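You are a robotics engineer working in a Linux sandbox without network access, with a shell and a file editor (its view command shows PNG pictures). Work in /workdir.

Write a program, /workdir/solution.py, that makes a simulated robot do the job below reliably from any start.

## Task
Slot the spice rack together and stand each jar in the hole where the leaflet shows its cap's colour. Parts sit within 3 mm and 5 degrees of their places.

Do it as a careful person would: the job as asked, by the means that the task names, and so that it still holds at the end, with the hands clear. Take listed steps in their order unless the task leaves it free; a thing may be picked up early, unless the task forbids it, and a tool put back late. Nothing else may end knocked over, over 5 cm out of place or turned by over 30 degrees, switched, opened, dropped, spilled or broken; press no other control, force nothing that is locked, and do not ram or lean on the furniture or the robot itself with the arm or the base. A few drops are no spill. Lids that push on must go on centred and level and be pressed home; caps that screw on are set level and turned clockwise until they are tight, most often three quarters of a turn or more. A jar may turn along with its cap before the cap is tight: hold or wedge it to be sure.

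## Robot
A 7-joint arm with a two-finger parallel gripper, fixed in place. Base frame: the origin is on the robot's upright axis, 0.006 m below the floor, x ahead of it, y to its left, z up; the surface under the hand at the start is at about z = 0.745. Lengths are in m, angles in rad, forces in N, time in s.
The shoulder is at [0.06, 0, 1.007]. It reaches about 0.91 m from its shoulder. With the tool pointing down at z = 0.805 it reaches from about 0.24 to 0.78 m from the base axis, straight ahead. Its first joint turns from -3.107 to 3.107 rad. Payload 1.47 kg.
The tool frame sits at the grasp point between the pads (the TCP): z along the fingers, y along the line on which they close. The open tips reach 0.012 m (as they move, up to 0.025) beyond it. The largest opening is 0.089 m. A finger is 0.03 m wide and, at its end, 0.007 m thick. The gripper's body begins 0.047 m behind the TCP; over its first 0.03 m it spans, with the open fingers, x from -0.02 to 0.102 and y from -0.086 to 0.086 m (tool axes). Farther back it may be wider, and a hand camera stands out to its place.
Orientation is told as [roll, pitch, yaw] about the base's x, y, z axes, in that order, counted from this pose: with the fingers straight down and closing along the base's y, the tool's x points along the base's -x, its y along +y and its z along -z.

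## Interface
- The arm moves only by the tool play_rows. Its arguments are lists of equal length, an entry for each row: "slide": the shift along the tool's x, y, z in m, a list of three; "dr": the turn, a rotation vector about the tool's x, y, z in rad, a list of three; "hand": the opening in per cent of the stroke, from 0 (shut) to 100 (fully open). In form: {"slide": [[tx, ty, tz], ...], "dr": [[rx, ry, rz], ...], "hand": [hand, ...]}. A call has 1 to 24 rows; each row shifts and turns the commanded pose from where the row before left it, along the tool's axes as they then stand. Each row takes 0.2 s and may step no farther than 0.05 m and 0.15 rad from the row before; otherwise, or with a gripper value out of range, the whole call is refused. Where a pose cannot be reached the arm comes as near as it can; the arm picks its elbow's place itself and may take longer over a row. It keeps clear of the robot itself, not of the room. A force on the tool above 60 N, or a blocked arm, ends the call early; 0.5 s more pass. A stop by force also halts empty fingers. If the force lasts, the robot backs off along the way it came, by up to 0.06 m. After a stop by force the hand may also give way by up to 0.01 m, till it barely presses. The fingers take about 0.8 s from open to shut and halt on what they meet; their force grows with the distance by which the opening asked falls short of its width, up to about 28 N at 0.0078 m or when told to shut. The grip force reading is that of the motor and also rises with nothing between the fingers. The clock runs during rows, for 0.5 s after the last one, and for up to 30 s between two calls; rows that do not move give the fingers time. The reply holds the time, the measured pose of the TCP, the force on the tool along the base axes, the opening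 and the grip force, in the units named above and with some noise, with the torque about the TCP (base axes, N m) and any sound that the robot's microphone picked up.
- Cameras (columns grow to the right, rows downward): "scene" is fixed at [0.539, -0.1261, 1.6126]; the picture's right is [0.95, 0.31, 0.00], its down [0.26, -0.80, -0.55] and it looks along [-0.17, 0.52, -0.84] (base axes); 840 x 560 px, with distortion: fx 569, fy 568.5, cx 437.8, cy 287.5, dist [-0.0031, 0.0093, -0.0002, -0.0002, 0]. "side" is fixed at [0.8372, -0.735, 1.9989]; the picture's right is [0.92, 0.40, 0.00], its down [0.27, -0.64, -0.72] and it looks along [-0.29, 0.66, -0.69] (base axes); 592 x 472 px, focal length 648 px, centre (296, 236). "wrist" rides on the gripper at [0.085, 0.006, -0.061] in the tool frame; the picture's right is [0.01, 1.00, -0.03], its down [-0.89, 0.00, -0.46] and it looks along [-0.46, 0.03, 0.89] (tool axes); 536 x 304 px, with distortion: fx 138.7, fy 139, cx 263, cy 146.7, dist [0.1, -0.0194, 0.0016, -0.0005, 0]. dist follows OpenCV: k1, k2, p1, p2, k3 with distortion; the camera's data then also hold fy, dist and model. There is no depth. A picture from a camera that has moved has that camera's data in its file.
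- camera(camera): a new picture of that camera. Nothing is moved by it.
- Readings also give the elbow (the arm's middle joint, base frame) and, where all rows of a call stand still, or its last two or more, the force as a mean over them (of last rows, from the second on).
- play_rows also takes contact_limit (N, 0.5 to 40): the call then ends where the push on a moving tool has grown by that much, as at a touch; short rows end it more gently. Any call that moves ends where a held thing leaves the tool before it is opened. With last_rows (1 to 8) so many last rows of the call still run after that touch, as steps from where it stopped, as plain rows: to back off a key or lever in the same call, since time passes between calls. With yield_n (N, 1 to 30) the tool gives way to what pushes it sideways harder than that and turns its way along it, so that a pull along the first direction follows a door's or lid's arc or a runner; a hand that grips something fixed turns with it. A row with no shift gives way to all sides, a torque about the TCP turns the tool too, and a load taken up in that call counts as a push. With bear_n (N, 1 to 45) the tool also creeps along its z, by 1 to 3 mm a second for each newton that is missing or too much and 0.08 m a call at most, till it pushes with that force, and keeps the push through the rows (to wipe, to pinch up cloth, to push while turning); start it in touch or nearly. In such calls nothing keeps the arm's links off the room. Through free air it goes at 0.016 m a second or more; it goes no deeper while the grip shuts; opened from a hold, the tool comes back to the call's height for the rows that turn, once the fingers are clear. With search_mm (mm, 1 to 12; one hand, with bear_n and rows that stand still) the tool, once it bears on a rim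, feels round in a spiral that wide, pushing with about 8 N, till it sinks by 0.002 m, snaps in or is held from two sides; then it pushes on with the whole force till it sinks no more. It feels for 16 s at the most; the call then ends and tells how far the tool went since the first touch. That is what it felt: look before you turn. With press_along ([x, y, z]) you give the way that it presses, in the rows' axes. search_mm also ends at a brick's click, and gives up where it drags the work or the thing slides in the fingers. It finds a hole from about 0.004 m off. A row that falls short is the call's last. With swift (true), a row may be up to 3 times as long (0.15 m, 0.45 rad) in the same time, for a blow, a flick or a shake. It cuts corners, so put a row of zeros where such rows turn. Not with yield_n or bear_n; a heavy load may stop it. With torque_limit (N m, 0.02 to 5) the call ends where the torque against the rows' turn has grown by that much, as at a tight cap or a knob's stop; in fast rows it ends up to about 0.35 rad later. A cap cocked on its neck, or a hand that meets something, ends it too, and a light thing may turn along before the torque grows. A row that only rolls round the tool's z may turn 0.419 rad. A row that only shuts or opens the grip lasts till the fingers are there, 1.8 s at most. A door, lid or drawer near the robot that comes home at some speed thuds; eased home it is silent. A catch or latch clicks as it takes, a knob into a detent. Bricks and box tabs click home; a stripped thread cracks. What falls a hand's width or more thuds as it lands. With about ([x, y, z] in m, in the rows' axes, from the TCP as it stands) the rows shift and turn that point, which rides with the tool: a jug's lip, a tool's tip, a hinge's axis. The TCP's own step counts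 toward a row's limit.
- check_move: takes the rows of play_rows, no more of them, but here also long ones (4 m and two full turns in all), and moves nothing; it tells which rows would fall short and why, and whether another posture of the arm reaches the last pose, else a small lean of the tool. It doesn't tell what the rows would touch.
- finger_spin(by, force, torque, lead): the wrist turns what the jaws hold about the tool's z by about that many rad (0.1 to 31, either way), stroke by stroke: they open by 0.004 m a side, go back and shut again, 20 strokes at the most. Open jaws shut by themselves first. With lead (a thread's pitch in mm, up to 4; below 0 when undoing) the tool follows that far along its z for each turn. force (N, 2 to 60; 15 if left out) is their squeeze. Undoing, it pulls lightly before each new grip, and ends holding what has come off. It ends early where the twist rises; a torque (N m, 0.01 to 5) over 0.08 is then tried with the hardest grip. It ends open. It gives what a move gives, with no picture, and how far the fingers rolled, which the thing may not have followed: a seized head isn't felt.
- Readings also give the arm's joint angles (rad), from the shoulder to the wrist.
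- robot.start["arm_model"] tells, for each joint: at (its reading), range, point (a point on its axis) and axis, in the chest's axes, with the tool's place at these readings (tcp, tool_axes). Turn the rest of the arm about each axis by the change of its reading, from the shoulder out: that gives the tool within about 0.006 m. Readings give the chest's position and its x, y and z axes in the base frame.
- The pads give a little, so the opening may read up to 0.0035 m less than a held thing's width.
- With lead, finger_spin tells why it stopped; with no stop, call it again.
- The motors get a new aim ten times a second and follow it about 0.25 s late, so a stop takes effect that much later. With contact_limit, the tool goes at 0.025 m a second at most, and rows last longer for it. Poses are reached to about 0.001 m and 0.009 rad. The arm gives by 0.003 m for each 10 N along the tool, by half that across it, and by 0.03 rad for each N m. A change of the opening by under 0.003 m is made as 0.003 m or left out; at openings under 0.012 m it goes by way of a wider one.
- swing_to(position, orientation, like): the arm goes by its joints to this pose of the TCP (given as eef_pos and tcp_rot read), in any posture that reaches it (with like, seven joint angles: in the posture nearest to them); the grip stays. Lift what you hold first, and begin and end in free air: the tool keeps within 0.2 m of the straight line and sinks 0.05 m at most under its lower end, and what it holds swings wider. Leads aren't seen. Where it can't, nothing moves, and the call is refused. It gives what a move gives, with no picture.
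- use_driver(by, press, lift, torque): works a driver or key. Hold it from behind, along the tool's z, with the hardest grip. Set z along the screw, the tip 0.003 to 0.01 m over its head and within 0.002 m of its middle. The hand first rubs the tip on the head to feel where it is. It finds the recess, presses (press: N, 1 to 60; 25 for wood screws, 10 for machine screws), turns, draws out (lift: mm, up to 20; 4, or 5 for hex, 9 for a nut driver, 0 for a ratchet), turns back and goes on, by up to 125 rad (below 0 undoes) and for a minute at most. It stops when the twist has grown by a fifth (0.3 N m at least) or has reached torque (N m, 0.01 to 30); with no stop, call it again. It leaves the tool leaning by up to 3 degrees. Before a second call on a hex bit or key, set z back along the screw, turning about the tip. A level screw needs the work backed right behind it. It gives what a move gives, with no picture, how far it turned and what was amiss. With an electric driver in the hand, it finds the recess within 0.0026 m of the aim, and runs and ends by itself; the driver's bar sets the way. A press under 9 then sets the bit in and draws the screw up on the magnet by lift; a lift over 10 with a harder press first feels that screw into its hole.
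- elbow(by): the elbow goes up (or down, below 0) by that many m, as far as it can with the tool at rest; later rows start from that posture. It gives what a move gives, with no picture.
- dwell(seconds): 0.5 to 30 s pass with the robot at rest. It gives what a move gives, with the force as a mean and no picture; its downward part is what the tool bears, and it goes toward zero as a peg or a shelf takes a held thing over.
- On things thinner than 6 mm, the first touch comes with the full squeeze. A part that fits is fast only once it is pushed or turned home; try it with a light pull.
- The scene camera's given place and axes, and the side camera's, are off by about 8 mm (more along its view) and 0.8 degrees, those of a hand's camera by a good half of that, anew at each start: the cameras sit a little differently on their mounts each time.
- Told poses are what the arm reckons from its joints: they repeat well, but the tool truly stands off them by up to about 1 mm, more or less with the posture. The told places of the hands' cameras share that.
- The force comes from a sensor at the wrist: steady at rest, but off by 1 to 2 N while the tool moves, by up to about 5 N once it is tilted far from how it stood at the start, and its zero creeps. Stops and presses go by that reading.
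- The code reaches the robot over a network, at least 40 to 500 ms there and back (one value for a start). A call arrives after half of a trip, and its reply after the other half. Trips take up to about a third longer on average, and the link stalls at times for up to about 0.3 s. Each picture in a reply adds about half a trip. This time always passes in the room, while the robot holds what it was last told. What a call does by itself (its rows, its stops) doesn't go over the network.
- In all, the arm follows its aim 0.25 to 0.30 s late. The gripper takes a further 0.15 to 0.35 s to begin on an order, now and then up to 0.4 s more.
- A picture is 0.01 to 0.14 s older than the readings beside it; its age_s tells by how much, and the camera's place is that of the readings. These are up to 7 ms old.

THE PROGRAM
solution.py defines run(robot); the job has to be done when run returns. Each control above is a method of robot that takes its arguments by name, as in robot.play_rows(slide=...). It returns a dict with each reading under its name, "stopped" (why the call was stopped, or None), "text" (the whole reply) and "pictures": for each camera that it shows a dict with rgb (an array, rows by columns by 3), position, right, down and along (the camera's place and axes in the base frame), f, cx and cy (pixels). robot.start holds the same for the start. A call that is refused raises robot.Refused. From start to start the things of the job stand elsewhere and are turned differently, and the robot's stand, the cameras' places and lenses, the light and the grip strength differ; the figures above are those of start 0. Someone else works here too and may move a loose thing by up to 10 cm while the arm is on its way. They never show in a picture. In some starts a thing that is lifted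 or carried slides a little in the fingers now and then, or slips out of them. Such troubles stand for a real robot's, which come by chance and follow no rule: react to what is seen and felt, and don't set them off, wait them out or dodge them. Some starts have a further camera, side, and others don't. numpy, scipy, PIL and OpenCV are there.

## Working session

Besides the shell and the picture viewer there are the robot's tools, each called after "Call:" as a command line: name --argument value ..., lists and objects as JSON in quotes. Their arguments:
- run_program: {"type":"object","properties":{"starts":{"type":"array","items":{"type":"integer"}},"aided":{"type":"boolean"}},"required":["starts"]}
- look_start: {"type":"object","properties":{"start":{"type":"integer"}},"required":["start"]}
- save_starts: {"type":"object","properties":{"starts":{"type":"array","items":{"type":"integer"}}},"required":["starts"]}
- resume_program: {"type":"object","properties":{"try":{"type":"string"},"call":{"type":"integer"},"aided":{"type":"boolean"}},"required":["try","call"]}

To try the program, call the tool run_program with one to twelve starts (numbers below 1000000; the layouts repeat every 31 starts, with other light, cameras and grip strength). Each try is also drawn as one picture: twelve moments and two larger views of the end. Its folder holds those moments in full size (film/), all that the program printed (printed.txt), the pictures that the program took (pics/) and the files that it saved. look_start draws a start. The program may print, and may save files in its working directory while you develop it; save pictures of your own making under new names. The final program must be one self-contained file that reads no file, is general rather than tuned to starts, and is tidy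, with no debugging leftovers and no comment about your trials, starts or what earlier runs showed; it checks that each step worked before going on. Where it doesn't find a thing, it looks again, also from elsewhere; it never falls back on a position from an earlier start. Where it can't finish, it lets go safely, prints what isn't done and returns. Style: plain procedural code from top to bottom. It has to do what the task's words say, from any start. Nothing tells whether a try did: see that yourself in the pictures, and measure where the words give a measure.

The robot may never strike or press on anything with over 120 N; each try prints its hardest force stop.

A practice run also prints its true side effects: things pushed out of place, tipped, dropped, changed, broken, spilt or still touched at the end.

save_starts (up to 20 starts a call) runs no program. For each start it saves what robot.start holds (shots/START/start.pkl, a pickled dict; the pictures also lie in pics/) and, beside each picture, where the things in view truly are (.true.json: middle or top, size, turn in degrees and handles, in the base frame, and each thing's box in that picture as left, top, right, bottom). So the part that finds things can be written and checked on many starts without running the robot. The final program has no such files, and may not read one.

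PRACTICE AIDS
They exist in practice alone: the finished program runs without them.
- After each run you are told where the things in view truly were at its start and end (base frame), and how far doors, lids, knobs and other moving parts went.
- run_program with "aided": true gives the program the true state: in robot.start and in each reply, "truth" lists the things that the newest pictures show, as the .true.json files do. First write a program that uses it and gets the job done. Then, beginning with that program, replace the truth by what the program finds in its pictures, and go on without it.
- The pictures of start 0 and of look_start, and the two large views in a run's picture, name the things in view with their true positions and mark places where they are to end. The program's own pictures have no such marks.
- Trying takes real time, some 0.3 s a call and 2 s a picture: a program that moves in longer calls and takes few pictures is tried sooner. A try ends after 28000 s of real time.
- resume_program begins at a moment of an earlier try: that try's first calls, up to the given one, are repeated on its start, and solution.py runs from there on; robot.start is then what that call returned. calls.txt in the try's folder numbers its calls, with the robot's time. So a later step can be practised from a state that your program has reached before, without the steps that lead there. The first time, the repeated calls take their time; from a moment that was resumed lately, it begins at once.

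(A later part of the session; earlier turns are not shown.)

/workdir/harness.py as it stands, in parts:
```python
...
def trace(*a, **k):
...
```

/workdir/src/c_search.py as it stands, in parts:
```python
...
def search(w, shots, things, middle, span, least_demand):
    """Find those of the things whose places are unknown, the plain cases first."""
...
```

```bash
cd /workdir && wc -l src/*.py && cat build.sh && cat src/d_motion.py
```

```text
  278 src/a_shapes.py
  296 src/b_vision.py
  290 src/c_search.py
  360 src/d_motion.py
  510 src/e_task.py
 1734 total
#!/bin/bash
# build.sh final | build.sh dev [LAST] [TRY STEP]
cd /workdir
if [ "$1" = final ]; then cat src/*.py | grep -v '^ *trace(' > solution.py
else
cat src/*.py harness.py > solution.py
echo "LAST = ${2:-99}" >> solution.py; echo "FAULTS = ${FAULTS:-dict()}" >> solution.py
if [ -n "$3" ]; then echo "RESUME = ('$3', $4)" >> solution.py
python3 -c "import pickle;print('resume at call',pickle.load(open('runs/$3/step%02d.pkl'%$4,'rb'))[1])"
else echo "RESUME = None" >> solution.py; fi
fi
python3 -c "import solution"; rm -rf __pycache__


# ---------------------------------------------------------------- moving the arm

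AIM_SLACK = np.array([0.6 * MM] * 3 + [0.3 * DEG] * 3)

# A wall cabinet hangs over the back of the table: its underside above the table, and how far its front lies behind
# the rack's foot at the least, and behind the leaflet.
CABINET_HEIGHT = 0.55
CABINET_BEHIND = {"foot": 0.1, "leaflet": -0.14}


def facing(heading, pitch=0.0):
    """Tool axes with the fingers down and the camera's side to a heading; the pitch leans the fingers that way."""
    return turn(heading * UP) @ FACE_DOWN @ turn([0, pitch, 0])


def to_polar(pose):
    """A tool pose as azimuth, radius and height about the shoulder, heading against that azimuth, and lean."""
    axes, out = pose[:3, :3] @ FACE_DOWN, pose[:3, 3] - SHOULDER
    heading = np.arctan2(axes[1, 0] - axes[0, 1], axes[0, 0] + axes[1, 1])
    return np.r_[bearing(out), np.hypot(out[0], out[1]), pose[2, 3], wrap(heading - bearing(out)),
                 rotvec(turn(-heading * UP) @ axes)]


def from_polar(azimuth, radius, height, heading, *lean):
    place = np.r_[SHOULDER[:2] + radius * np.array([np.cos(azimuth), np.sin(azimuth)]), height]
    return frame(place, turn((azimuth + heading) * UP) @ turn(lean or (0, 0, 0)) @ FACE_DOWN)


def arc(start, end):
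    """Poses from one to another round the shoulder, which keeps the wrist within its range."""
    a, b = to_polar(start), to_polar(end)
    way = b - a
    length = np.linalg.norm([way[0] * max(a[1], b[1]), way[1], way[2]])
    angle = abs(way[0] + way[3]) + np.linalg.norm(way[4:])
    return [from_polar(*polar) for polar in np.linspace(a, b, 2 + int(max(length / 0.034, angle / 0.135)))[1:]]


def straight(start, end, stride=0.03):
    """Poses from one to another along a straight line."""
    swing, shift = rotvec(end @ inverse(start)), end[:3, 3] - start[:3, 3]
    shares = np.linspace(0, 1, 2 + int(max(np.linalg.norm(shift), 0.25 * np.linalg.norm(swing)) / stride))[1:]
    return [frame(start[:3, 3] + share * shift, turn(share * swing) @ start[:3, :3]) for share in shares]


def note_reply(w, reply, aim):
    """Keep the readings and the commanded pose, and notice a load that is gone."""
    w["now"], tool = reply, tool_pose(reply)
    ahead = np.clip(np.r_[aim[:3, 3] - tool[:3, 3], rotvec(aim @ inverse(tool))], -AIM_SLACK, AIM_SLACK)
    w["aim"] = frame(tool[:3, 3] + ahead[:3], turn(ahead[3:]) @ tool[:3, :3])
    load = w["held"]
    if load is not None:
        load["pose"], w["spot"] = tool @ w["grip"], tool[:3, 3]
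        if reply["gripper_width"] < 1.5 * MM or "left the tool" in (reply["stopped"] or ""):
            load["pose"], w["held"], w["opening"] = None, None, load["opening"]
            raise RuntimeError(f"the {load['name']} has slipped out of the fingers")


def play(w, poses, **options):
    """Run the tool through poses and let it settle. Gives False if the robot stopped on the way."""
    poses = poses + poses[-1:] * 2
    for first in range(0, len(poses), 24):
        rows = poses[first:first + 24]
        steps = [inverse(a) @ b for a, b in zip([w["aim"]] + rows, rows)]
        reply = w["robot"].play_rows(slide=[step[:3, 3].tolist() for step in steps],
                                     dr=[rotvec(step).tolist() for step in steps],
                                     hand=[100 * float(w["opening"] / WIDEST)] * len(rows), **options)
        note_reply(w, reply, rows[-1])
        if reply["stopped"] or apart(w["aim"], rows[-1]) > 0.01:
            return False
    return True


def move(w, poses):
    """Run the tool through poses in free air; if it is stopped, it backs off along the way that it came."""
    poses = [w["aim"]] + [pose for a, b in zip([w["aim"]] + poses, poses) for pose in straight(a, b, 0.036)]
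    if not play(w, poses[1:]):
        why = w["now"]["stopped"] or "out of reach"
        reached = np.argmin([apart(pose, w["aim"]) for pose in poses])
        play(w, straight(w["aim"], poses[max(reached - 1, 0)]))
        raise RuntimeError(f"the arm did not get where it was sent ({why})")


def creep(w, goal, push):
    """Go slowly towards a pose. Gives False if something pushes back with that many newtons first."""
    return play(w, straight(w["aim"], goal, 0.004), contact_limit=push)


def rise(w, height):
    move(w, [eased(w, pose) for pose in straight(w["aim"], shifted(w["aim"], height * UP), 0.015)])


def set_jaws(w, opening):
    w["opening"] = min(opening, WIDEST)
    play(w, [w["aim"]])


def obstacles(w, but=None):
    return [thing for thing in w["things"] + [w["leaflet"]]
            if thing["pose"] is not None and thing is not w["held"] and thing is not but]


def room(w, things, points, radii=0.0):
    """The least distance of points, or of balls round them, from things; no more than 5 cm is told."""
    low, high = points.min(0), points.max(0)
    gaps = [0.05]
    for thing in things:
        place, size = thing["pose"][:3, 3], np.abs(thing["pose"][:3, :3]) @ SHAPES[thing["kind"]]["half"] * w["mm"]
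        if np.all(np.abs(np.clip(place, low, high) - place) < size + np.max(radii) + 0.05):
            gaps.append(np.min(distance_to(w, thing, points) - radii))
    return min(gaps)


def mind_cabinet(w, kind, pose):
    """Set the wall cabinet's lower front edge by where the foot or the leaflet is seen."""
    along = pose[:3, 0] * np.copysign(1, cross(pose[:3, 0], pose[:3, 3])[2])
    level = frame(np.r_[pose[:2, 3], w["table"]], turn(bearing(along) * UP))
    w["cabinet"] = level @ frame([0, CABINET_BEHIND[kind], CABINET_HEIGHT])


def headroom(w, tool):
    """How far the arm stays under the wall cabinet, or under a steep slope in front of it, at a tool pose."""
    centres, radii = arm_balls(tool, posture(tool)[0])
    x, y, z = inward(w["cabinet"], centres).T
    return np.min(1.5 * np.maximum(-y - 0.1 * np.abs(x) - radii, 0) - z - radii)


def links_clear(w, things, tool):
    """Whether the arm's links keep well clear of the table, the cabinet and things at a tool pose."""
    centres, radii = arm_balls(tool, posture(tool)[0])
    lowest = (centres[:, 2] - radii)[np.hypot(*(centres - SHOULDER).T[:2]) > 0.15]
    return room(w, things, centres, radii) > 0.005 and np.all(lowest > w["table"] + 0.02) and headroom(w, tool) >= 0


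def at_ease(tool):
    """Whether the arm takes a tool pose away from its limits and from a straight wrist."""
    _, stretch, bend, twist = posture(tool)
    heading = to_polar(tool)[3]
    return 0.19 < stretch < FULL_STRETCH and bend > 0.15 and abs(heading + wrap(twist - heading)) < 2.97


def eased(w, tool):
    """A tool pose in free air, drawn in, leant or lowered until the arm gets there with its wrist bent and free."""
    for count in range(100):
        _, stretch, bend, _ = posture(tool)
        inwards = unit((SHOULDER - tool[:3, 3]) * [1, 1, 0])
        lean = 1.5 * DEG * cross(UP, inwards)
        if stretch > FULL_STRETCH + 0.002:
            tool = shifted(tool, 0.003 * inwards)
        elif bend < 0.12:
            tool = turned(tool, -lean, tool[:3, 3])
        elif headroom(w, tool) >= 0:
            break
        elif count < 14 and bend > 0.3:
            tool = turned(tool, lean, tool[:3, 3])
        else:
            tool = shifted(tool, -0.003 * UP)
    return tool


def over_jars(w):
    """A height that clears a jar wherever it may have been put."""
    return w["table"] + (TRAY + JAR_HEIGHT) * w["mm"] + 0.015


def travel(w, goal):
    """Go to a tool pose in free air: up, across at the least height that clears everything, and down.

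    Where there is room, a load goes high enough to clear things even if it slides down in the fingers.
    """
    things, start, hand = obstacles(w), w["aim"], hand_points(w["now"]["gripper_width"], 0.012)
    load = hand[:0] if w["held"] is None else outward(w["grip"], surface_points(w, w["held"]["kind"]))
    for sag, height in itertools.product((0.025, 0), max(start[2, 3], goal[2, 3]) + np.arange(0, 0.3, 0.01)):
        first, last = [shifted(pose, (height - pose[2, 3]) * UP) for pose in (start, goal)]
        across = [first] + arc(first, last)
        for pose in across:
            pose = eased(w, pose)
            body = np.vstack([outward(pose, hand), outward(pose, load) - sag * UP])
            if body[:, 2].min() < over_jars(w) or room(w, things, body) < 0.018 or not links_clear(w, things, pose):
                break
        else:
            move(w, [eased(w, pose) for pose in straight(start, first) + across + [last] + straight(last, goal)])
            if abs(w["now"]["joint angles"][2]) > 0.6:
                trace("elbow", w["now"]["joint angles"])
                note_reply(w, w["robot"].elbow(by=0.1), w["aim"])
            trace("nosag") if not sag else 0
            return
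    raise RuntimeError("there is no free way for the arm")


def stand_back(w):
    """Go to a pose that leaves the table in view, and unwind the arm's joints there."""
    azimuth = to_polar(w["aim"])[0]
    try:
        travel(w, from_polar(azimuth, 0.33, 1.08, 0))
    finally:
        if w["aim"][2, 3] > w["table"] + 0.25 and np.abs(w["now"]["joint angles"][2::2]).max() > 0.5:
            with contextlib.suppress(w["robot"].Refused):
                reply = w["robot"].swing_to(position=w["now"]["eef_pos"], orientation=w["now"]["tcp_rot"],
                                            like=[azimuth, -0.5, 0, 2.2, 0, 1.4, 0])
                note_reply(w, reply, tool_pose(reply))


# ---------------------------------------------------------------- looking

ROUND_THE_FOOT = [(2.3, 0, 0.24), (1.5, 0.45, 0.26), (1.2, -0.1, 0.23), (0, 0.3, 0.26),
                  (0, -0.1, 0.23), (-1.2, -0.1, 0.23), (-1.5, 0.45, 0.26), (-2.3, 0, 0.24)]
OVER_THE_TABLE = [(0.27, -0.1, 0), (0.25, 0.08, 0), (0, -0.14, 0), (-0.28, -0.06, 0)]
ROUND_THE_TABLE = [(-0.3, -0.2, 0), (-0.25, 0.15, 0), (0.08, 0.2, 0), (0.33, 0.2, 0), (0.33, -0.2, 0), (0, -0.25, 0)]


def look(w, cameras=CAMERAS):
    return [make_shot(w, name, w["robot"].camera(camera=name)["pictures"][name]) for name in cameras]


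def look_at(w, point, heading, pitch, height, cameras=("wrist",)):
    """Take pictures with the hand's camera aimed at a point from a height, or from as near there as the arm gets."""
    axes = facing(bearing(point - SHOULDER) + heading, pitch)
    sight = axes @ w["sight"]
    polar = to_polar(frame(point + sight * height / sight[2] - axes @ CAMERA_IN_TOOL, axes))
    polar[1] = max(polar[1], 0.33)
    hand = hand_points(WIDEST, 0.012)
    for back in np.arange(0, polar[1] - 0.325, 0.01):
        tool = from_polar(*polar + [0, -back, 0.3 * back, 0, 0, 0, 0])
        if (posture(tool)[1] < FULL_STRETCH - 0.01 and headroom(w, tool) > 0
                and room(w, obstacles(w), outward(tool, hand)) > 0.025):
            break
    if w["held"] is None:
        w["opening"] = WIDEST
    travel(w, tool)
    return look(w, cameras)


def find_foot(w):
    """Find the rack's foot roughly, first from the fixed camera, then from the hand's."""
    shot = make_shot(w, "scene", w["robot"].start["pictures"]["scene"])
    w["middle"] = view_middle(w, shot)
    for heading in (None, 0.0, 1.2, -1.2):
        if heading is None:
            stand_back(w)
        for shot in look(w, ["scene"]) if heading is None else look_at(w, w["middle"], heading, 0.3, 0.42, CAMERAS):
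            spot = spot_foot(w, shot)
            if spot:
                w["middle"] = spot[0][:3, 3]
                mind_cabinet(w, "foot", spot[0])
                return
    raise RuntimeError("the rack's foot is not to be seen")


def beds(w):
    """Level places on the trays under the flat boards, the most central first."""
    boards = [thing["pose"] for thing in obstacles(w) if thing["kind"] in ("shelf", "holder")]
    spots = [pose @ frame(np.array([x, 0, -BOARD / 2 - BATTEN]) * w["mm"]) for pose in boards for x in (0, -50, 50)]
    return sorted(spots, key=lambda spot: sum(apart(spot, other) for other in boards))


def survey(w):
    """Look at the table from all round: fit the cameras, find all things and read the leaflet."""
    for thing in w["things"]:
        thing["pose"] = None
    find_foot(w)
    shots = look(w, ["scene"])
    for heading, pitch, height in ROUND_THE_FOOT:
        shots += look_at(w, w["middle"], heading, pitch, height)
    if not calibrate(w, shots):
        raise RuntimeError("the pictures of the rack's foot do not agree")
    for tour, span, demand in [(OVER_THE_TABLE, 0.45, 1), (ROUND_THE_TABLE, 0.55, 0.75)]:
        for point in outward(w["foot"]["pose"], tour):
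            shots += look_at(w, point, 0, 0.25, 0.32)
        search(w, shots, w["things"], w["middle"], span, demand)
        fit(w, shots, [([thing], RESTING) for thing in obstacles(w, w["leaflet"])], (2, 1.5, 1, 1), CAMERAS, True)
        w["table"] = w["foot"]["pose"][2, 3] - FOOT_HEIGHT / 2 * w["mm"]
        w["order"] = read_leaflet(w, shots)
        if w["order"]:
            mind_cabinet(w, "leaflet", w["leaflet"]["pose"])
        trace("survey", w["order"], [thing["name"] for thing in w["things"] if thing["pose"] is None], w["mm"])
        if w["order"] and all(thing["pose"] is not None for thing in w["things"]):
            break
    if w["order"] is None:
        raise RuntimeError("the leaflet's plan cannot be read")
    w["beds"] = beds(w)


def rack(w):
    """The foot and the boards that have been slotted into it."""
    return [thing for thing in w["things"] if thing["home"] is not None and thing["kind"] != "jar"]


def racked_jars(w):
    return [thing for thing in w["things"] if thing["home"] is not None and thing["kind"] == "jar"]


def loose(w):
    return [thing for thing in w["things"] if thing["home"] is None and thing is not w["held"]]


def refit(w, shots, things, stiffness, guesses=(), reaches=(6, 4, 2, 1)):
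    """Fit a rigid group anew, from where it is and from further guesses of its first thing's pose.

    Gives False, and leaves the group as it was, if the pictures do not bear it out.
    """
    before = [thing["pose"] for thing in things]
    best, best_poses = 0.9, before
    for guess in [before[0], *guesses]:
        for thing, pose in zip(things, before):
            thing["pose"] = guess @ inverse(before[0]) @ pose
        fit(w, shots, [(things, stiffness)], reaches)
        found = np.average([merit(w, shots, thing) / ENOUGH[thing["kind"]] for thing in things],
                           weights=[thing["shown"] + 1 for thing in things])
        trace("refit", things[0]["name"], round(found, 2), [thing["shown"] for thing in things], np.round((inverse(before[0]) @ things[0]["pose"])[:3, 3] / MM, 1), np.round(rotvec(inverse(before[0]) @ things[0]["pose"]) / DEG, 1)) if guess is before[0] or found > best + 0.07 + 20 / (1 + things[0]["shown"]) else 0
        doubt = 0 if guess is before[0] else 0.07 + 20 / (1 + sum(thing["shown"] for thing in things))
        if found - doubt > best:
            best, best_poses = found - doubt, [thing["pose"] for thing in things]
    for thing, pose in zip(things, best_poses):
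        thing["pose"] = frame(pose[:3, 3], turn(rotvec(pose)))
    return best_poses is not before


def is_gone(w, shots, thing):
    """Whether pictures that show a thing's place plainly do not show the thing there."""
    pose = thing["pose"]
    fit(w, shots, [([thing], leeway([0.3] * 3, [0.1] * 3))], (2, 1.5))
    found, thing["pose"] = merit(w, shots, thing), pose
    trace("gone?", thing["name"], round(found, 2), thing["shown"]) if found < 0.3 and thing["shown"] > 40 else 0
    return thing["shown"] > 50 and found < 0.4 * ENOUGH[thing["kind"]]


def follow_rack(w, shots):
    """Measure where the rack now stands; the jars in it go along. Gives False if it is not seen."""
    foot, before = w["foot"], w["foot"]["pose"]
    if not refit(w, shots, rack(w), LEVEL) or foot["support"] < 0.65:
        guesses = likely_poses(w, shots, foot, FLAT, before[:3, 3], 0.13)[:6]
        if not refit(w, shots, rack(w), LEVEL, [pose @ twin for pose in guesses for twin in (np.eye(4), HALF_TURN)]):
            return False
    for jar in racked_jars(w):
        jar["pose"] = foot["pose"] @ inverse(before) @ jar["pose"]
    return True


def look_round(w):
    """Look at the last place of work from several sides, and farther round until every loose thing is found."""
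    stand_back(w)
    shots = look(w, ["scene"])
    spot = np.r_[w["spot"][:2], w["table"]]
    tours = [[(spot, heading, pitch, 0.3) for heading, pitch in [(-1.5, 0), (0, 0.1), (0, 0.5), (1.5, 0)]],
             [(point, 0, 0.25, 0.34) for point in outward(w["foot"]["pose"], OVER_THE_TABLE)],
             [(point, 0, 0.25, 0.3) for point in outward(w["foot"]["pose"], ROUND_THE_TABLE)]]
    for tour, scope in zip(tours, [(spot, 0.2, 1), (w["middle"], 0.5, 1), (w["middle"], 0.5, 0.75)]):
        for view in tour:
            shots += look_at(w, *view)
        follow_rack(w, shots)
        for thing in loose(w):
            if thing["pose"] is not None:
                refit(w, shots, [thing], RESTING)
                if thing["shown"] > 60 and merit(w, shots, thing) < 0.85 * PLAIN[thing["kind"]]:
                    thing["pose"] = None
        search(w, shots, [thing for thing in loose(w) if thing["pose"] is None], *scope)
        if all(thing["pose"] is not None for thing in loose(w)):
            return
```

```bash
cd /workdir && cat src/e_task.py
```

```text
# ---------------------------------------------------------------- choosing a grasp

AMPLE = 0.005
RELEASE = 0.005

# The ways to pinch each thing, the best first: its attitude before the hand, its width between the jaws, the place
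# in its own frame, and the fingers' pitch. The last of each are for a thing that has fallen over.
BY_THE_EDGES = [(FLAT, 54, (x, 0, z), pitch) for z, pitch in [(2, 0), (2, 15), (7.7, 0)] for x in (26, 0, -26, 45, -45)]
GRASPS = {
    "side": [(turn(yaw * UP) @ ON_EDGE, BOARD, place, pitch)
             for place, pitches in [((27, 20, 0), (0, 20, -20, 35)), ((-25, -18, 0), (0, 15))]
             for pitch in pitches for yaw in (0, np.pi)]
    + [(turn(way * np.pi / 2 * UP) @ ON_EDGE, 40, (ROW_Y, 26, -way * z), pitch)
       for z, pitch in [(14.1, 60), (15.7, 45), (-15.7, -45), (7.7, 90), (-7.7, -90)] for way in (1, -1)],
    "riser": [(ON_EDGE, BOARD, (x, 12, 0), pitch) for pitch in (0, 20, -20) for x in (26, 0, -26)],
    "shelf": BY_THE_EDGES,
    "holder": BY_THE_EDGES,
    "jar": [(FLAT, 2 * CAP_RADIUS, (x, 0, z), pitch) for x, z, pitch in [
        (0, 18, 0), (0, 36, 0), (0, 39, 0), (0, 31, 20), (0, 31, -20), (0, 31, 35), (0, 31, 45), (4, 15, -45),
        (4, 15, -30), (-2, 15, 65), (0, 31, 55), (0, 0, -90), (0, 0, 90), (2, 0, -65), (-2, 0, 115)]],
}

# The attitudes in which a thing may be put down on its way, to be gripped anew.
STOPS = {"side": [ON_EDGE], "riser": [ON_EDGE], "shelf": [FLAT], "holder": [FLAT], "jar": [FLAT, ON_EDGE]}


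def twins(kind):
    """The turns after which a thing looks the same."""
    if kind == "jar":
        return [frame(axes=turn(angle * DEG * UP)) for angle in range(0, 360, 10)]
    half_turns = [] if kind == "side" else np.eye(3) * np.pi
    return [np.eye(4)] + [frame(axes=turn(vector)) for vector in half_turns]


def nearest_twin(kind, pose, like):
    """The pose, turned without changing its looks so as to lie as nearly like another as it can."""
    if kind == "jar":
        axes = pose[:3, :3].T @ like[:3, :3]
        return pose @ frame(axes=turn(np.arctan2(axes[1, 0] - axes[0, 1], axes[0, 0] + axes[1, 1]) * UP))
    return max((pose @ twin for twin in twins(kind)), key=lambda twin: np.sum(twin[:3, :3] * like[:3, :3]))


def is_near(thing, pose, shift, swing):
    """Whether a thing, as last seen, is within so many millimetres and degrees of a pose."""
    off = rotvec(thing["pose"] @ inverse(nearest_twin(thing["kind"], pose, thing["pose"])))
    return apart(thing["pose"], pose) < shift * MM and np.linalg.norm(off) < swing * DEG


def grasp_styles(w, kind):
    """Ways to hold a thing, the best first: its pose in the tool frame, and its width between the jaws."""
    styles = []
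    for attitude, width, place, pitch in GRASPS[kind]:
        pinch = frame((tip_reach(width * w["mm"]) - 0.01) * UP, facing(0, pitch * DEG).T @ attitude)
        styles.append((pinch @ frame(-w["mm"] * np.array(place)), width * w["mm"]))
    return styles


def height_range(w, kind, pose):
    heights = outward(pose, surface_points(w, kind))[:, 2]
    return heights.min(), heights.max()


def best_hold(w, thing, poses, style, slack):
    """Of the tool poses that hold a thing in one style at one of some poses, a roomy one: (room, tool pose)."""
    grip, width = style
    things, hand = obstacles(w, thing), np.vstack([hand_points(width), hand_points(min(width + slack, WIDEST))])
    best = (-1.0, None)
    for pose in poses:
        floor = min(height_range(w, thing["kind"], pose)[0], w["table"] + TRAY * w["mm"])
        for tool in sorted(pose @ twins(thing["kind"]) @ inverse(grip), key=lambda tool: -tool[:2, 0] @ tool[:2, 3]):
            cost = 0.0002 * wrap(bearing(tool[:, 0]) - bearing(tool[:, 3])) ** 2 + 0.01 * abs(tool[2, 1])
            if tool[2, 2] > 0 or abs(tool[2, 1]) > 0.4 or best[0] > 0.012 - cost:
                continue
            if all(at_ease(at) and links_clear(w, things, at) for at in (tool, shifted(tool, 0.06 * UP))):
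                points = outward(tool, hand)
                gap = min(room(w, things, points), room(w, things, points + 0.02 * UP),
                          3 * (points[:, 2].min() - floor), 0.012)
                best = max(best, (gap - cost, tool), key=lambda hold: hold[0])
        if best[0] > AMPLE:
            break
    return best


def ways_to_leave(w, thing, goals, least_room):
    """The styles of grasp that can leave a thing at one of some poses: (rank, style, room, tool pose)."""
    ways = [(rank, style, *best_hold(w, thing, goals, style, RELEASE))
            for rank, style in enumerate(grasp_styles(w, thing["kind"]))]
    return [way for way in ways if way[2] > least_room]


def choose_grasp(w, thing, pose, ways, least_room):
    """How best to take a thing from a pose so as to leave it in one of some ways; None if it cannot be done."""
    best, best_worth = None, -1.0
    for rank, style, gap_there, leave in ways:
        for slack in (0.02, 0.008):
            cost = 0.0004 * rank + 0.002 * thing["tried"].count(rank) - 0.02 * slack
            if min(1.5 * gap_there, AMPLE) - cost > best_worth:
                gap, take = best_hold(w, thing, [pose], style, slack)
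                worth = min(gap, 1.5 * gap_there, AMPLE) - cost
                if gap > least_room and worth > best_worth:
                    best = dict(thing=thing, rank=rank, grip=style[0], width=style[1], slack=slack,
                                take=take, leave=leave)
                    best_worth = worth
                    trace("note", best, gap=gap, there=gap_there)
    return best


def resting_poses(w, thing, attitude):
    """Poses of one attitude in which a thing can be left for a while: on the foot, or where a flat board lay."""
    spots, things = w["beds"], obstacles(w, thing)
    if thing["kind"] in ("side", "riser"):
        spots = [home_pose(w, frame([x, -15, FOOT_HEIGHT / 2])) for x in (0, -50, 50)]
        things = [other for other in things if other is not w["foot"]]
    yaws = [0] if attitude is FLAT else np.arange(12) * np.pi / 6
    height = -height_range(w, thing["kind"], frame(axes=attitude))[0]
    poses = [spot @ frame(height * UP, turn(yaw * UP) @ attitude) for spot in spots for yaw in yaws]
    return [pose for pose in poses if room(w, things, outward(pose, surface_points(w, thing["kind"]))) > 0.015]


def plan_move(w, thing, goal):
    """How to bring a thing to a goal, or else to a stop where it can be gripped anew; None if there is no way."""
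    ways = ways_to_leave(w, thing, [goal], -0.001)
    plan = choose_grasp(w, thing, thing["pose"], ways, 0)
    for attitude in STOPS[thing["kind"]]:
        if plan is None:
            stops = [pose for pose in resting_poses(w, thing, attitude)
                     if not is_near(thing, pose, 20, 20) and choose_grasp(w, thing, pose, ways, 0.002)]
            ways += ways_to_leave(w, thing, stops, 0.003)
            plan = choose_grasp(w, thing, thing["pose"], ways, 0)
    plan = plan or choose_grasp(w, thing, thing["pose"], ways, -0.003)  # the fingers will feel their way
    return plan and dict(plan, direct=apart(plan["leave"] @ plan["grip"], goal) < MM)


# ---------------------------------------------------------------- taking and placing

# Where to feel for an opening: all round for a hole, to and fro for a long slot.
ALL_ROUND = [0.36 * MM * np.sqrt(k) * np.array([np.cos(2.4 * k), np.sin(2.4 * k), 0]) for k in range(18)]
TO_AND_FRO = [0.25 * MM * k * (-1) ** k for k in (0, 2, 3, 4, 5, 6, 7, 8, 9)]

# The heights of a load's two ends over a rim, before and after they are lowered.
FIRST_END_IN = np.array([[3, 12], [-5, 4]]) * MM
SECOND_END_IN = np.array([[-5, 3], [-6, -5]]) * MM
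BOTH_ENDS_IN = np.array([[4, 4], [-8, -8]]) * MM


def pick_up(w, plan):
    """Grip a thing and lift it clear, making sure from above and from between the fingers that it is still there."""
    thing, width = plan["thing"], plan["width"]
    kind, name, w["spot"] = thing["kind"], thing["name"], thing["pose"][:3, 3]
    tips = outward(plan["take"], hand_points(width))[:, 2].min()
    w["opening"] = thing["opening"] = min(width + plan["slack"], WIDEST)
    hover = max(height_range(w, kind, thing["pose"])[1] + 0.025, over_jars(w)) - tips
    travel(w, shifted(plan["take"], hover * UP))
    shots = look(w)
    if not refit(w, shots, [thing], LEVEL):
        raise RuntimeError(f"the {name} is not where it was")
    for other in loose(w):
        if other["pose"] is not None and apart(other["pose"], thing["pose"]) < 0.25 and is_gone(w, shots, other):
            raise RuntimeError(f"the {other['name']} is not where it was")
    thing["pose"] = thing["taken from"] = nearest_twin(kind, thing["pose"], plan["take"] @ plan["grip"])
    tool = thing["pose"] @ inverse(plan["grip"])
    above = shifted(tool, (hover - 0.01) * UP)
    if not play(w, straight(w["aim"], above, 0.005) + straight(above, tool, 0.005), contact_limit=3):
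        on_ledge = tips < w["table"] + (TRAY + BATTEN + 2 * BOARD) * w["mm"]
        if apart(w["aim"], tool) > (0.008 if on_ledge else 0.002):
            raise RuntimeError(f"the fingers met something on their way to the {name}")
        rise(w, 0.001)
    if is_gone(w, look(w), thing):
        raise RuntimeError(f"the {name} is not between the fingers")
    set_jaws(w, 0)
    trace("gripped", w["now"]["gripper_width"], round(width, 4), w["now"]["ft_force"], w["now"]["moment"])
    if abs(w["now"]["gripper_width"] - width) > 0.0035:
        set_jaws(w, max(width, w["now"]["gripper_width"]) + plan["slack"])
        raise RuntimeError(f"the fingers did not close on the {name}")
    w["held"], w["grip"] = thing, inverse(tool_pose(w["now"])) @ thing["pose"]
    w["grip"][1, 3] = plan["grip"][1, 3]
    rise(w, 0.04)


def measure_grip(w, shots, give, wobble, swings=(0, -6, 6, -13, 13, -21, 21)):
    """The load's pose in the tool frame, as it may have slid down in the fingers and swung by some degrees.

    Give and wobble are its leeway along and across the pads, in millimetres and degrees.
    """
    tool, load = tool_pose(w["now"]), w["held"]
    guesses = [turned(shifted(load["pose"], -sag * MM * UP), swing * DEG * tool[:3, 1], outward(tool, 0.014 * UP))
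               for swing in swings for sag in range(0, 40, 8)]
    refit(w, shots, [load], leeway([give, wobble, 4], [wobble, give, 0.7 * wobble], tool[:3, :3]), guesses[1:])
    return inverse(tool) @ load["pose"]


def carry_to(w, pose):
    """Bring the load to a pose in free air and see how it lies in the fingers. Gives the pictures taken there.

    The hand's camera sees only the edge of a board that is held by its faces, so that is shown to the fixed camera.
    """
    edge_on = abs(w["grip"][1, 2]) > 0.9
    if edge_on:
        azimuth, radius, _, _, *lean = to_polar(pose @ inverse(w["grip"]))
        place = azimuth, min(radius, 0.45), w["table"] + 0.23
        across = bearing(w["eye"] - from_polar(*place, 0)[:3, 3]) + np.pi / 2
        travel(w, from_polar(*place, wrap(2 * (across - azimuth)) / 2, *lean))
        w["grip"] = measure_grip(w, look(w, ["scene"]), 4, 0.04)
    travel(w, pose @ inverse(w["grip"]))
    shots = look(w)
    if edge_on:
        grip = measure_grip(w, shots[1:], 0.1, 0.04, [0])
        if grip[2, 3] > w["grip"][2, 3] + 0.0025:  # it has slid on since
            w["grip"] = grip
    else:
        w["grip"] = measure_grip(w, shots, 1 if w["held"]["kind"] == "jar" else 4, 0.3)
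    return shots


def let_go(w):
    """Open the jaws a little and draw the hand up and away."""
    load, w["held"] = w["held"], None
    set_jaws(w, w["now"]["gripper_width"] + RELEASE)
    tips = outward(w["aim"], hand_points(w["opening"]))[:, 2].min()
    rise(w, max(height_range(w, load["kind"], load["pose"])[1] + 0.03 - tips, 0.07))


def put_down_here(w):
    """Lower the load until it bears on something, and let go."""
    drop = height_range(w, w["held"]["kind"], w["held"]["pose"])[0] - w["table"] + 0.005
    creep(w, shifted(w["aim"], -drop * UP), 2)
    let_go(w)


def set_down(w, goal):
    """Leave the load at a pose on a level place."""
    carry_to(w, shifted(goal, 0.04 * UP))
    goal = nearest_twin(w["held"]["kind"], goal, w["held"]["pose"])
    creep(w, shifted(goal, 0.02 * UP) @ inverse(w["grip"]), 2)
    put_down_here(w)


def home_pose(w, home):
    return w["foot"]["pose"] @ frame(home[:3, 3] * w["mm"], home[:3, :3])


def with_ends_shifted(pose, ends, shifts):
    """A pose after two of its points have been shifted, the first as far as their fixed distance allows."""
    before, after = unit(ends[1] - ends[0]), unit(ends[1] + shifts[1] - ends[0] - shifts[0])
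    return shifted(turned(pose, np.cross(before, after), ends[1]), shifts[1])


def feel_in(w, goal, ends, trials, heights):
    """Lower the load's two ends from one pair of heights over their goal to another, with a light touch.

    Where it is stopped, it lifts and goes on to the next trial: a pair of sideways offsets for the ends.
    Gives the pair with which it went in, or None.
    """
    for offsets in np.array(trials):
        above, below = [with_ends_shifted(goal, ends, offsets + np.outer(pair, UP)) @ inverse(w["grip"])
                        for pair in heights]
        if not creep(w, above, 4) and w["aim"][2, 3] > above[2, 3] + 0.002:
            trace("too high", np.round((w["aim"] - above)[:3, 3] / MM, 1))
            break
        went_in = creep(w, below, 1.5)
        trace("peck", went_in, np.round((outward(w["held"]["pose"] @ inverse(goal), ends) - ends) @ w["foot"]["pose"][:3, :3] / MM, 1).tolist(), w["now"]["ft_force"], w["now"]["moment"])
        if went_in:
            return offsets
    return None


def lower_ends(w, goal, reach):
    """The way along the load at its goal, and two points that far out on its underside, the camera's side first."""
    way = goal[:3, 0] * np.copysign(1, goal[:3, 0] @ w["aim"][:3, 0])
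    middle = np.r_[goal[:2, 3], height_range(w, w["held"]["kind"], goal)[0]]
    return way, middle + np.outer([1, -1], way) * reach * w["mm"]


def side_offset(w, point):
    """How far the rack's side nearest to a point stands or leans off its place there."""
    side = min((part for part in rack(w) if part["kind"] == "side"),
               key=lambda part: np.linalg.norm(part["pose"][:3, 3] - point))
    way = w["foot"]["pose"][:3, 0]
    return way * (way @ (outward(side["pose"] @ inverse(home_pose(w, side["home"])), point) - point))


def slot_into_foot(w, goal, depths):
    """Dip one end of the held board into its slot, draw it against the slot's end, and lower the other end."""
    way, ends = lower_ends(w, goal, SHAPES[w["held"]["kind"]]["half"][0])
    asides = np.outer(TO_AND_FRO, cross(UP, way))
    trials = [[aside - 3 * MM * way] * 2 for aside in asides]
    offsets = feel_in(w, goal, ends, trials, depths[0] + FIRST_END_IN)
    if offsets is None:
        return False
    trials = [offsets + (3.7 + 0.5 * k) * MM * way + np.outer([0, 1], asides[k]) for k in range(5)]
    offsets = feel_in(w, goal, ends, trials, depths[0] + SECOND_END_IN)
    return offsets is not None and press_home(w, with_ends_shifted(goal, ends, offsets))


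def slot_onto_sides(w, goal, depths):
    """Slip the held board over the sides' tabs, one end after the other at each depth where it can catch."""
    way, ends = lower_ends(w, goal, SIDE_X)
    leans = np.array([side_offset(w, end + depths[0] * UP) for end in ends])
    offsets = leans[[0, 0]]
    for depth in depths:
        offsets = feel_in(w, goal, ends, [offsets + aside for aside in ALL_ROUND], depth + FIRST_END_IN)
        if offsets is None:
            return False
        if depth == depths[0]:
            offsets[1] += leans[1] - leans[0]
        trials = [offsets + np.outer([0, 1], aside) for aside in ALL_ROUND]
        offsets = feel_in(w, goal, ends, trials, depth + SECOND_END_IN)
        if offsets is None:
            return False
        offsets -= np.outer(offsets @ way, way)
    return press_home(w, with_ends_shifted(goal, ends, offsets))


def stand_in_hole(w, goal, depths):
    """Stand the held jar in its hole."""
    _, ends = lower_ends(w, goal, JAR_RADIUS)
    offsets = feel_in(w, goal, ends, [[2 * aside] * 2 for aside in ALL_ROUND], depths[0] + BOTH_ENDS_IN)
    return offsets is not None and press_home(w, shifted(goal, offsets[0]))


def press_home(w, goal):
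    """Lower the load until it bears; gives whether that is at its goal."""
    for push in (3, 6):
        creep(w, shifted(goal, -0.005 * UP) @ inverse(w["grip"]), push)
        trace("down", np.round((w["held"]["pose"] - goal)[:3, 3] / MM, 1), w["now"]["ft_force"], w["now"]["moment"])
        if w["held"]["pose"][2, 3] < goal[2, 3] + (0.007 if w["held"]["kind"] == "jar" else 0.004):
            return True
    return False


def put_in(w, home, depths, like):
    """Bring the load over its place in the rack, see exactly how both lie, lower it in and let go."""
    load = w["held"]
    lower = {"jar": stand_in_hole, "side": slot_into_foot, "riser": slot_into_foot}.get(load["kind"], slot_onto_sides)
    for gap in (0.03, 0.05, 0.04, 0.035):
        goal = nearest_twin(load["kind"], home_pose(w, home), like)
        shots = carry_to(w, shifted(goal, (depths[0] + gap) * UP))
        if follow_rack(w, shots) and apart(goal, home_pose(w, home)) < 0.01:
            goal = nearest_twin(load["kind"], home_pose(w, home), load["pose"])
            if lower(w, goal, depths):
                let_go(w)
                return
    raise RuntimeError(f"the {load['name']} does not go in")


def in_place(w, thing, home):
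    """Whether a thing, as last seen, sits at a place in the rack."""
    trace("sits", w, thing, home)
    shift, swing = (8, 8) if thing["kind"] == "jar" else (3, 4)  # a jar that near can only be in its hole
    return is_near(thing, home_pose(w, home), shift, swing)


def sits_well(w, shots, thing, home):
    """Whether the pictures show a thing at a place in the rack."""
    return refit(w, shots, [thing], leeway([1, 1, 2], [1, 1, 1]), reaches=(4, 2, 1.5, 1)) and in_place(w, thing, home)


def look_at_rack(w):
    shots = [look_at(w, outward(w["foot"]["pose"], [x, 0, 0.04]), 0, 0.1, 0.21)[0] for x in (-0.1, 0.1)]
    return shots + look(w, ["scene"])


def check_placed(w, thing, home):
    """Make sure that a thing that has just been let go sits at its place, and count it to the rack."""
    shots = look(w) if thing["kind"] == "jar" else look_at_rack(w)
    if not (follow_rack(w, shots) and sits_well(w, shots, thing, home)):
        for heading in (-1.4, 1.4):
            shots += look_at(w, thing["pose"][:3, 3], heading, 0, 0.2)
        if not (follow_rack(w, shots) and sits_well(w, shots, thing, home)):
            raise RuntimeError(f"the {thing['name']} does not sit well")
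    thing["home"] = home
    for part in rack(w)[1:] if thing["kind"] != "jar" else []:
        guess, part["pose"] = part["pose"], home_pose(w, part["home"])
        if part["kind"] == "side":
            refit(w, shots, [part], leeway([2, 0.2, 0.1], [0.05, 2, 0.2], w["foot"]["pose"][:3, :3]), [guess])


def free_hands(w):
    """Leave whatever is held on a free place, and bring the hand up clear of things."""
    load = w["held"]
    if load is not None:
        poses = [pose for attitude, _ in RESTS[load["kind"]] for pose in resting_poses(w, load, attitude)]
        gap, tool = best_hold(w, load, poses, (w["grip"], w["now"]["gripper_width"]), RELEASE)
        set_down(w, tool @ w["grip"] if gap > 0 else load["taken from"])
    rise(w, max(w["table"] + 0.2 - w["aim"][2, 3], 0.005))


# ---------------------------------------------------------------- the job

def open_steps(w):
    """The leaflet's steps that are still open: what goes where on the foot, and how far above that it can catch."""
    floor = FOOT_HEIGHT / 2 - SLOT_DEPTH
    across = turn(np.pi / 2 * UP) @ ON_EDGE
    far = np.copysign(SIDE_X, w["foot"]["pose"][:3, 0] @ (w["middle"] - SHOULDER))
    todo = [("side", frame([x, 0, floor + SIDE_HEIGHT / 2], across), [SLOT_DEPTH]) for x in (far, -far)]
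    todo += [("riser", frame([0, RISER_Y, floor + RISER_HEIGHT / 2], ON_EDGE), [SLOT_DEPTH]),
             ("shelf", frame([0, ROW_Y, floor + SHELF_SHOULDER + BOARD / 2]),
              [SIDE_HEIGHT - SHELF_SHOULDER, BACK_SHOULDER - SHELF_SHOULDER]),
             ("holder", frame([0, -ROW_Y, floor + FRONT_SHOULDER + BOARD / 2]), [TAB]),
             ("holder", frame([0, ROW_Y, floor + BACK_SHOULDER + BOARD / 2]), [TAB])]
    for colour, (x, y) in zip(w["order"], HOLES):
        bottom = floor + SHELF_SHOULDER + BOARD if y > 0 else FOOT_HEIGHT / 2
        rim = floor + (BACK_SHOULDER if y > 0 else FRONT_SHOULDER) + BOARD
        todo.append((f"{colour} jar", frame([x, y, bottom + JAR_HEIGHT / 2]), [rim - bottom]))
    taken = [thing["home"] for thing in w["things"] if thing["home"] is not None]
    return [step for step in todo if all(apart(step[1], home) > 1 for home in taken)]


def attempt(w, name, home, depths):
    """Make one move with a thing of that name towards a place in the rack. Gives whether it now sits there."""
    things = [thing for thing in loose(w) if thing["name"] == name and thing["pose"] is not None]
    if not things:
        raise RuntimeError(f"the {name} is not to be seen")
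    for thing in things:
        if in_place(w, thing, home):
            thing["home"] = home
            return True
    plans = [plan_move(w, thing, home_pose(w, home)) for thing in things]
    plan = max(filter(None, plans), key=lambda plan: (plan["direct"], to_polar(plan["take"])[1]), default=None)
    trace("plan", name, plan)
    if plan is None:
        raise RuntimeError(f"there is no way to take hold of the {name}")
    thing = plan["thing"]
    thing["tried"].append(plan["rank"])
    pick_up(w, plan)
    if plan["direct"]:
        put_in(w, home, np.array(depths) * w["mm"], plan["leave"] @ plan["grip"])
        check_placed(w, thing, home)
    else:
        set_down(w, plan["leave"] @ plan["grip"])
    return plan["direct"]


def persist(action, w, *details):
    """Try an action up to three times. Gives whether it went through."""
    for _ in range(3):
        try:
            action(w, *details)
            return True
        except (RuntimeError, w["robot"].Refused) as setback:
            print(f"Setback: {setback}.")
            trace("SETBACK", action.__name__, setback)
    return False


def do_step(w, name, home, depths):
    """Bring one thing to its place in the rack, looking round and trying again after any setback."""
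    setbacks = []
    for _ in range(8):
        try:
            if attempt(w, name, home, depths):
                return True
        except (RuntimeError, w["robot"].Refused) as setback:
            print(f"Setback: {setback}.")
            trace("SETBACK", setback)
            setbacks.append(str(setback))
            if not persist(free_hands, w) or setbacks.count(str(setback)) == 3:
                return False
            persist(look_round, w)
    return False


def inspect(w):
    """Look the rack over; a jar that is not seen at its place counts as loose again."""
    shots = look_at_rack(w)
    for heading in (-1.4, 1.4):
        shots += look_at(w, outward(w["foot"]["pose"], 0.04 * UP), heading, 0, 0.24)
    if not follow_rack(w, shots):
        raise RuntimeError("the rack is not where it was")
    for jar in racked_jars(w):
        if not sits_well(w, shots, jar, jar["home"]) and jar["shown"] > 40:
            print(f"The {jar['name']} does not seem to sit well.")
            jar["home"] = None


def new_world(robot):
    boards = [("foot", "dark wood"), ("side", "light wood"), ("side", "light wood"), ("riser", "light wood"),
              ("holder", "light wood"), ("holder", "light wood"), ("shelf", "dark wood")]
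    things = [dict(kind=kind, name=kind, tone=tone, pose=None, home=None, tried=[]) for kind, tone in boards]
    things += [dict(kind="jar", name=f"{tone} jar", tone=tone, pose=None, home=None, tried=[]) for tone in CAPS]
    things[0]["home"] = np.eye(4)
    tool = tool_pose(robot.start)
    return dict(robot=robot, now=robot.start, aim=tool, opening=WIDEST, held=None, grip=None, mm=MM, table=0.745,
                sight=robot.start["pictures"]["wrist"]["along"] @ tool[:3, :3], middle=tool[:3, 3],
                eye=np.array(robot.start["pictures"]["scene"]["position"]), spot=tool[:3, 3],
                mount={name: np.eye(4) for name in CAMERAS}, things=things, foot=things[0],
                leaflet=dict(kind="leaflet", pose=None), cabinet=frame(9 * UP), order=None, beds=[])


def run(robot):
    w = new_world(robot)
    if not persist(survey, w):
        print("Not done: the rack and the jars, as the table could not be made out.")
        return
    for _ in range(2):
        for name, home, depths in open_steps(w):
            if abs(w["now"]["joint angles"][2]) > 0.9 or w["now"]["joint angles"][5] < 0:
                persist(stand_back, w)
            if not do_step(w, name, home, depths) and (w["held"] is not None or "jar" not in name):
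                break
        persist(inspect, w)
        if w["held"] is not None or not open_steps(w):
            break
    if not persist(free_hands, w) and w["held"] is not None:
        persist(put_down_here, w)
    persist(stand_back, w)
    left = [name for name, _, _ in open_steps(w)]
    print(f"Not done: {', '.join(left)}." if left else "The rack is built and each jar stands in its hole.")
```

```bash
cd /workdir && ls runs | tail -16 && python3 - <<'E'
import glob,re,numpy as np,collections
d=collections.defaultdict(list)
for f in glob.glob('runs/02[23]*/trace.txt'):
    for l in open(f):
        m=re.search(r'gripped (\S+) (\S+)',l)
        if m:
            a,b=float(m[1]),float(m[2])
            k='thin' if b<0.01 else 'jar' if b<0.046 else 'edge'
            d[k].append((a-b)*1000)
for k,v in d.items(): print(k,len(v),np.round(np.percentile(v,[0,5,50,95,100]),1))
E
cat harness.py | head -120
```

```text
021_start37
022_start16
022_start17
022_start18
023_start19
023_start20
023_start21
023_start31
023_start42
023_start44
023_start45
023_start46
023_start64
023_start65
023_start68
023_start69
thin 45 [-0.3 -0.3  0.   0.2  0.3]
edge 47 [-0.4 -0.3  0.   0.2  0.3]
jar 156 [0.  0.4 1.1 1.6 1.7]


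# ---- development harness
import pickle as _pk, os as _os, time as _tm
np.set_printoptions(suppress=True, linewidth=200, precision=3)
_D = dict(calls=0, shots=0, step=0, t0=_tm.time(), log=None, last=[], w=None)
def trace(*a, **k):
    if a[0] == 'note': a[1].update(k); return
    if a[0] == 'match' and a[1] == 'foot': return
    if a[0] == 'plan' and a[2]:
        p = a[2]; a = a[:2] + ('%s rank %d gap %.1f there %.1f slack %s take %s leave %s' % ('direct' if p['direct'] else 'STOP', p['rank'], p['gap'] / MM, p['there'] / MM, p['slack'], np.round(to_polar(p['take'])[:6], 2), np.round(to_polar(p['leave'])[:6], 2)),)
    if a[0] == 'sits':
        _, w, thing, home = a; goal = nearest_twin(thing["kind"], home_pose(w, home), thing["pose"])
        if apart(thing["pose"], goal) > 0.03: return
        a = ("sits", thing["name"], np.round((thing["pose"] - goal)[:3, 3] @ w["foot"]["pose"][:3, :3] / MM, 1), np.round(rotvec(thing["pose"] @ inverse(goal)) @ w["foot"]["pose"][:3, :3] / DEG, 1))
    if _D['log'] is None: _D['log'] = open('trace.txt', 'w')
    print('[%d]' % _D['calls'], *a, file=_D['log'], flush=True)
class _Rb:
    def __init__(s, r): s.r = r; s.start = r.start; s.Refused = r.Refused
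    def __getattr__(s, n):
        def f(**k):
            try: r = getattr(s.r, n)(**k)
            except s.Refused as e: trace('REFUSED', n, e); raise
            _D['calls'] += 1
            if r.get('truth'): _D['truth'] = r['truth']
            for line in r['text'].split('\n'):
                if 'sound' in line or 'heard' in line or 'thud' in line: trace('SOUND', line[:150])
            if r.get('stopped') and 'as much as was asked' not in r['stopped']: trace('STOPPED', r['stopped'][:200])
            if np.linalg.norm(r.get('ft_force', 0)) > 8: trace('FORCE', r['ft_force'])
            return r
        return f
def _slim(w):
    d = {k: v for k, v in w.items() if k != 'robot'}
    d['now'] = {k: v for k, v in w['now'].items() if k != 'pictures'}
    return d
_make_shot = make_shot
def make_shot(w, name, picture):
    _pk.dump((dict(_slim(w), truth=_D.get('truth')), name, picture), open('shot%03d.pkl' % _D['calls'], 'wb'))
    return _make_shot(w, name, picture)
_do_step = do_step
def do_step(w, *a):
    _D['step'] += 1
    _pk.dump((_slim(w), _D['calls']), open('step%02d.pkl' % _D['step'], 'wb'))
    if _D['step'] > LAST: raise SystemError('last step')
    trace('STEP', _D['step'], a[0], 'real %.0f cpu %.0f sim %.0f' % (_tm.time() - _D['t0'], _tm.process_time(), w['now']['time']), w['now']['joint angles'])
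    return _do_step(w, *a)
_pick_up = pick_up
_rng = np.random.default_rng()
def pick_up(w, plan):
    _pick_up(w, plan)
    t = w['held']
    if 'dropped' not in t:
        t['dropped'] = _rng.random() < FAULTS.get(t['name'], FAULTS.get(t['kind'], 0))
        if t['dropped']:
            h, a = _rng.uniform(0.001, 0.05), _rng.normal(0, FAULTS.get('tilt', 4), 2)
            trace('INJECT drop', t['name'], round(h + 0.04, 3), a)
            rise(w, h); play(w, straight(w['aim'], turned(w['aim'], np.r_[a * DEG, 0], w['aim'][:3, 3])))
            w['held'] = t['pose'] = None
            set_jaws(w, t['opening'])
            raise RuntimeError('injected drop')
_attempt = attempt
def attempt(w, name, home, depths):
    for t in loose(w):
        if t['name'] == name and 'shoved' not in t and t['pose'] is not None:
            t['shoved'] = True
            for group, p in [([t], FAULTS.get('shove', 0)), (rack(w) + racked_jars(w), FAULTS.get('shove rack', 0))]:
                if _rng.random() < p:
                    for _ in range(50):
                        d = turn(_rng.uniform(0, 6.3) * UP)[0] * _rng.uniform(0.015, 0.1); a = _rng.normal(0, 8) * DEG
                        M = shifted(turned(np.eye(4), a * UP, group[0]['pose'][:3, 3]), d)
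                        if room(w, [o for o in obstacles(w) if all(o is not g for g in group)], outward(M @ group[0]['pose'], surface_points(w, group[0]['kind']))) > 0.005:
                            trace('INJECT shove', group[0]['name'], d, round(a / DEG))
                            for g in group: g['pose'] = M @ g['pose']
                            break
    for t in loose(w):
        if t['name'] == name and 'laid' not in t and t['pose'] is not None and name.split()[0] in FAULTS.get('lay', ''):
            P = [frame(np.r_[t['pose'][:2, 3] + _rng.normal(0, 0.015, 2), w['table'] + 0.027], turn(_rng.uniform(0, 6.3) * UP) @ ON_EDGE) for _ in range(12)]
            P = [p for p in P if room(w, obstacles(w, t), outward(p, surface_points(w, 'jar'))) > 0.005][:3]
            plan = choose_grasp(w, t, t['pose'], ways_to_leave(w, t, P, 0.001), 0)
            if plan:
                _pick_up(w, plan); set_down(w, plan['leave'] @ plan['grip']); t['pose'] = None
            t['laid'] = True
            trace('INJECT lay', name, bool(plan))
            if plan: raise RuntimeError('laid')
    return _attempt(w, name, home, depths)
_run = run
def run(robot):
    global new_world, survey
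    rb = _Rb(robot)
    if RESUME:
        w, _D['calls'] = _pk.load(open('/workdir/runs/%s/step%02d.pkl' % RESUME, 'rb'))[:2]
        w['robot'] = rb; _D['step'] = RESUME[1] - 1
        new_world = lambda r: w
        survey = lambda w: None
    try: _run(rb)
    except Exception as e:
        import traceback
        trace('CRASH', traceback.format_exc()); print('CRASH', repr(e))
    trace('END', 'real %.0f cpu %.0f' % (_tm.time() - _D['t0'], _tm.process_time()))
```

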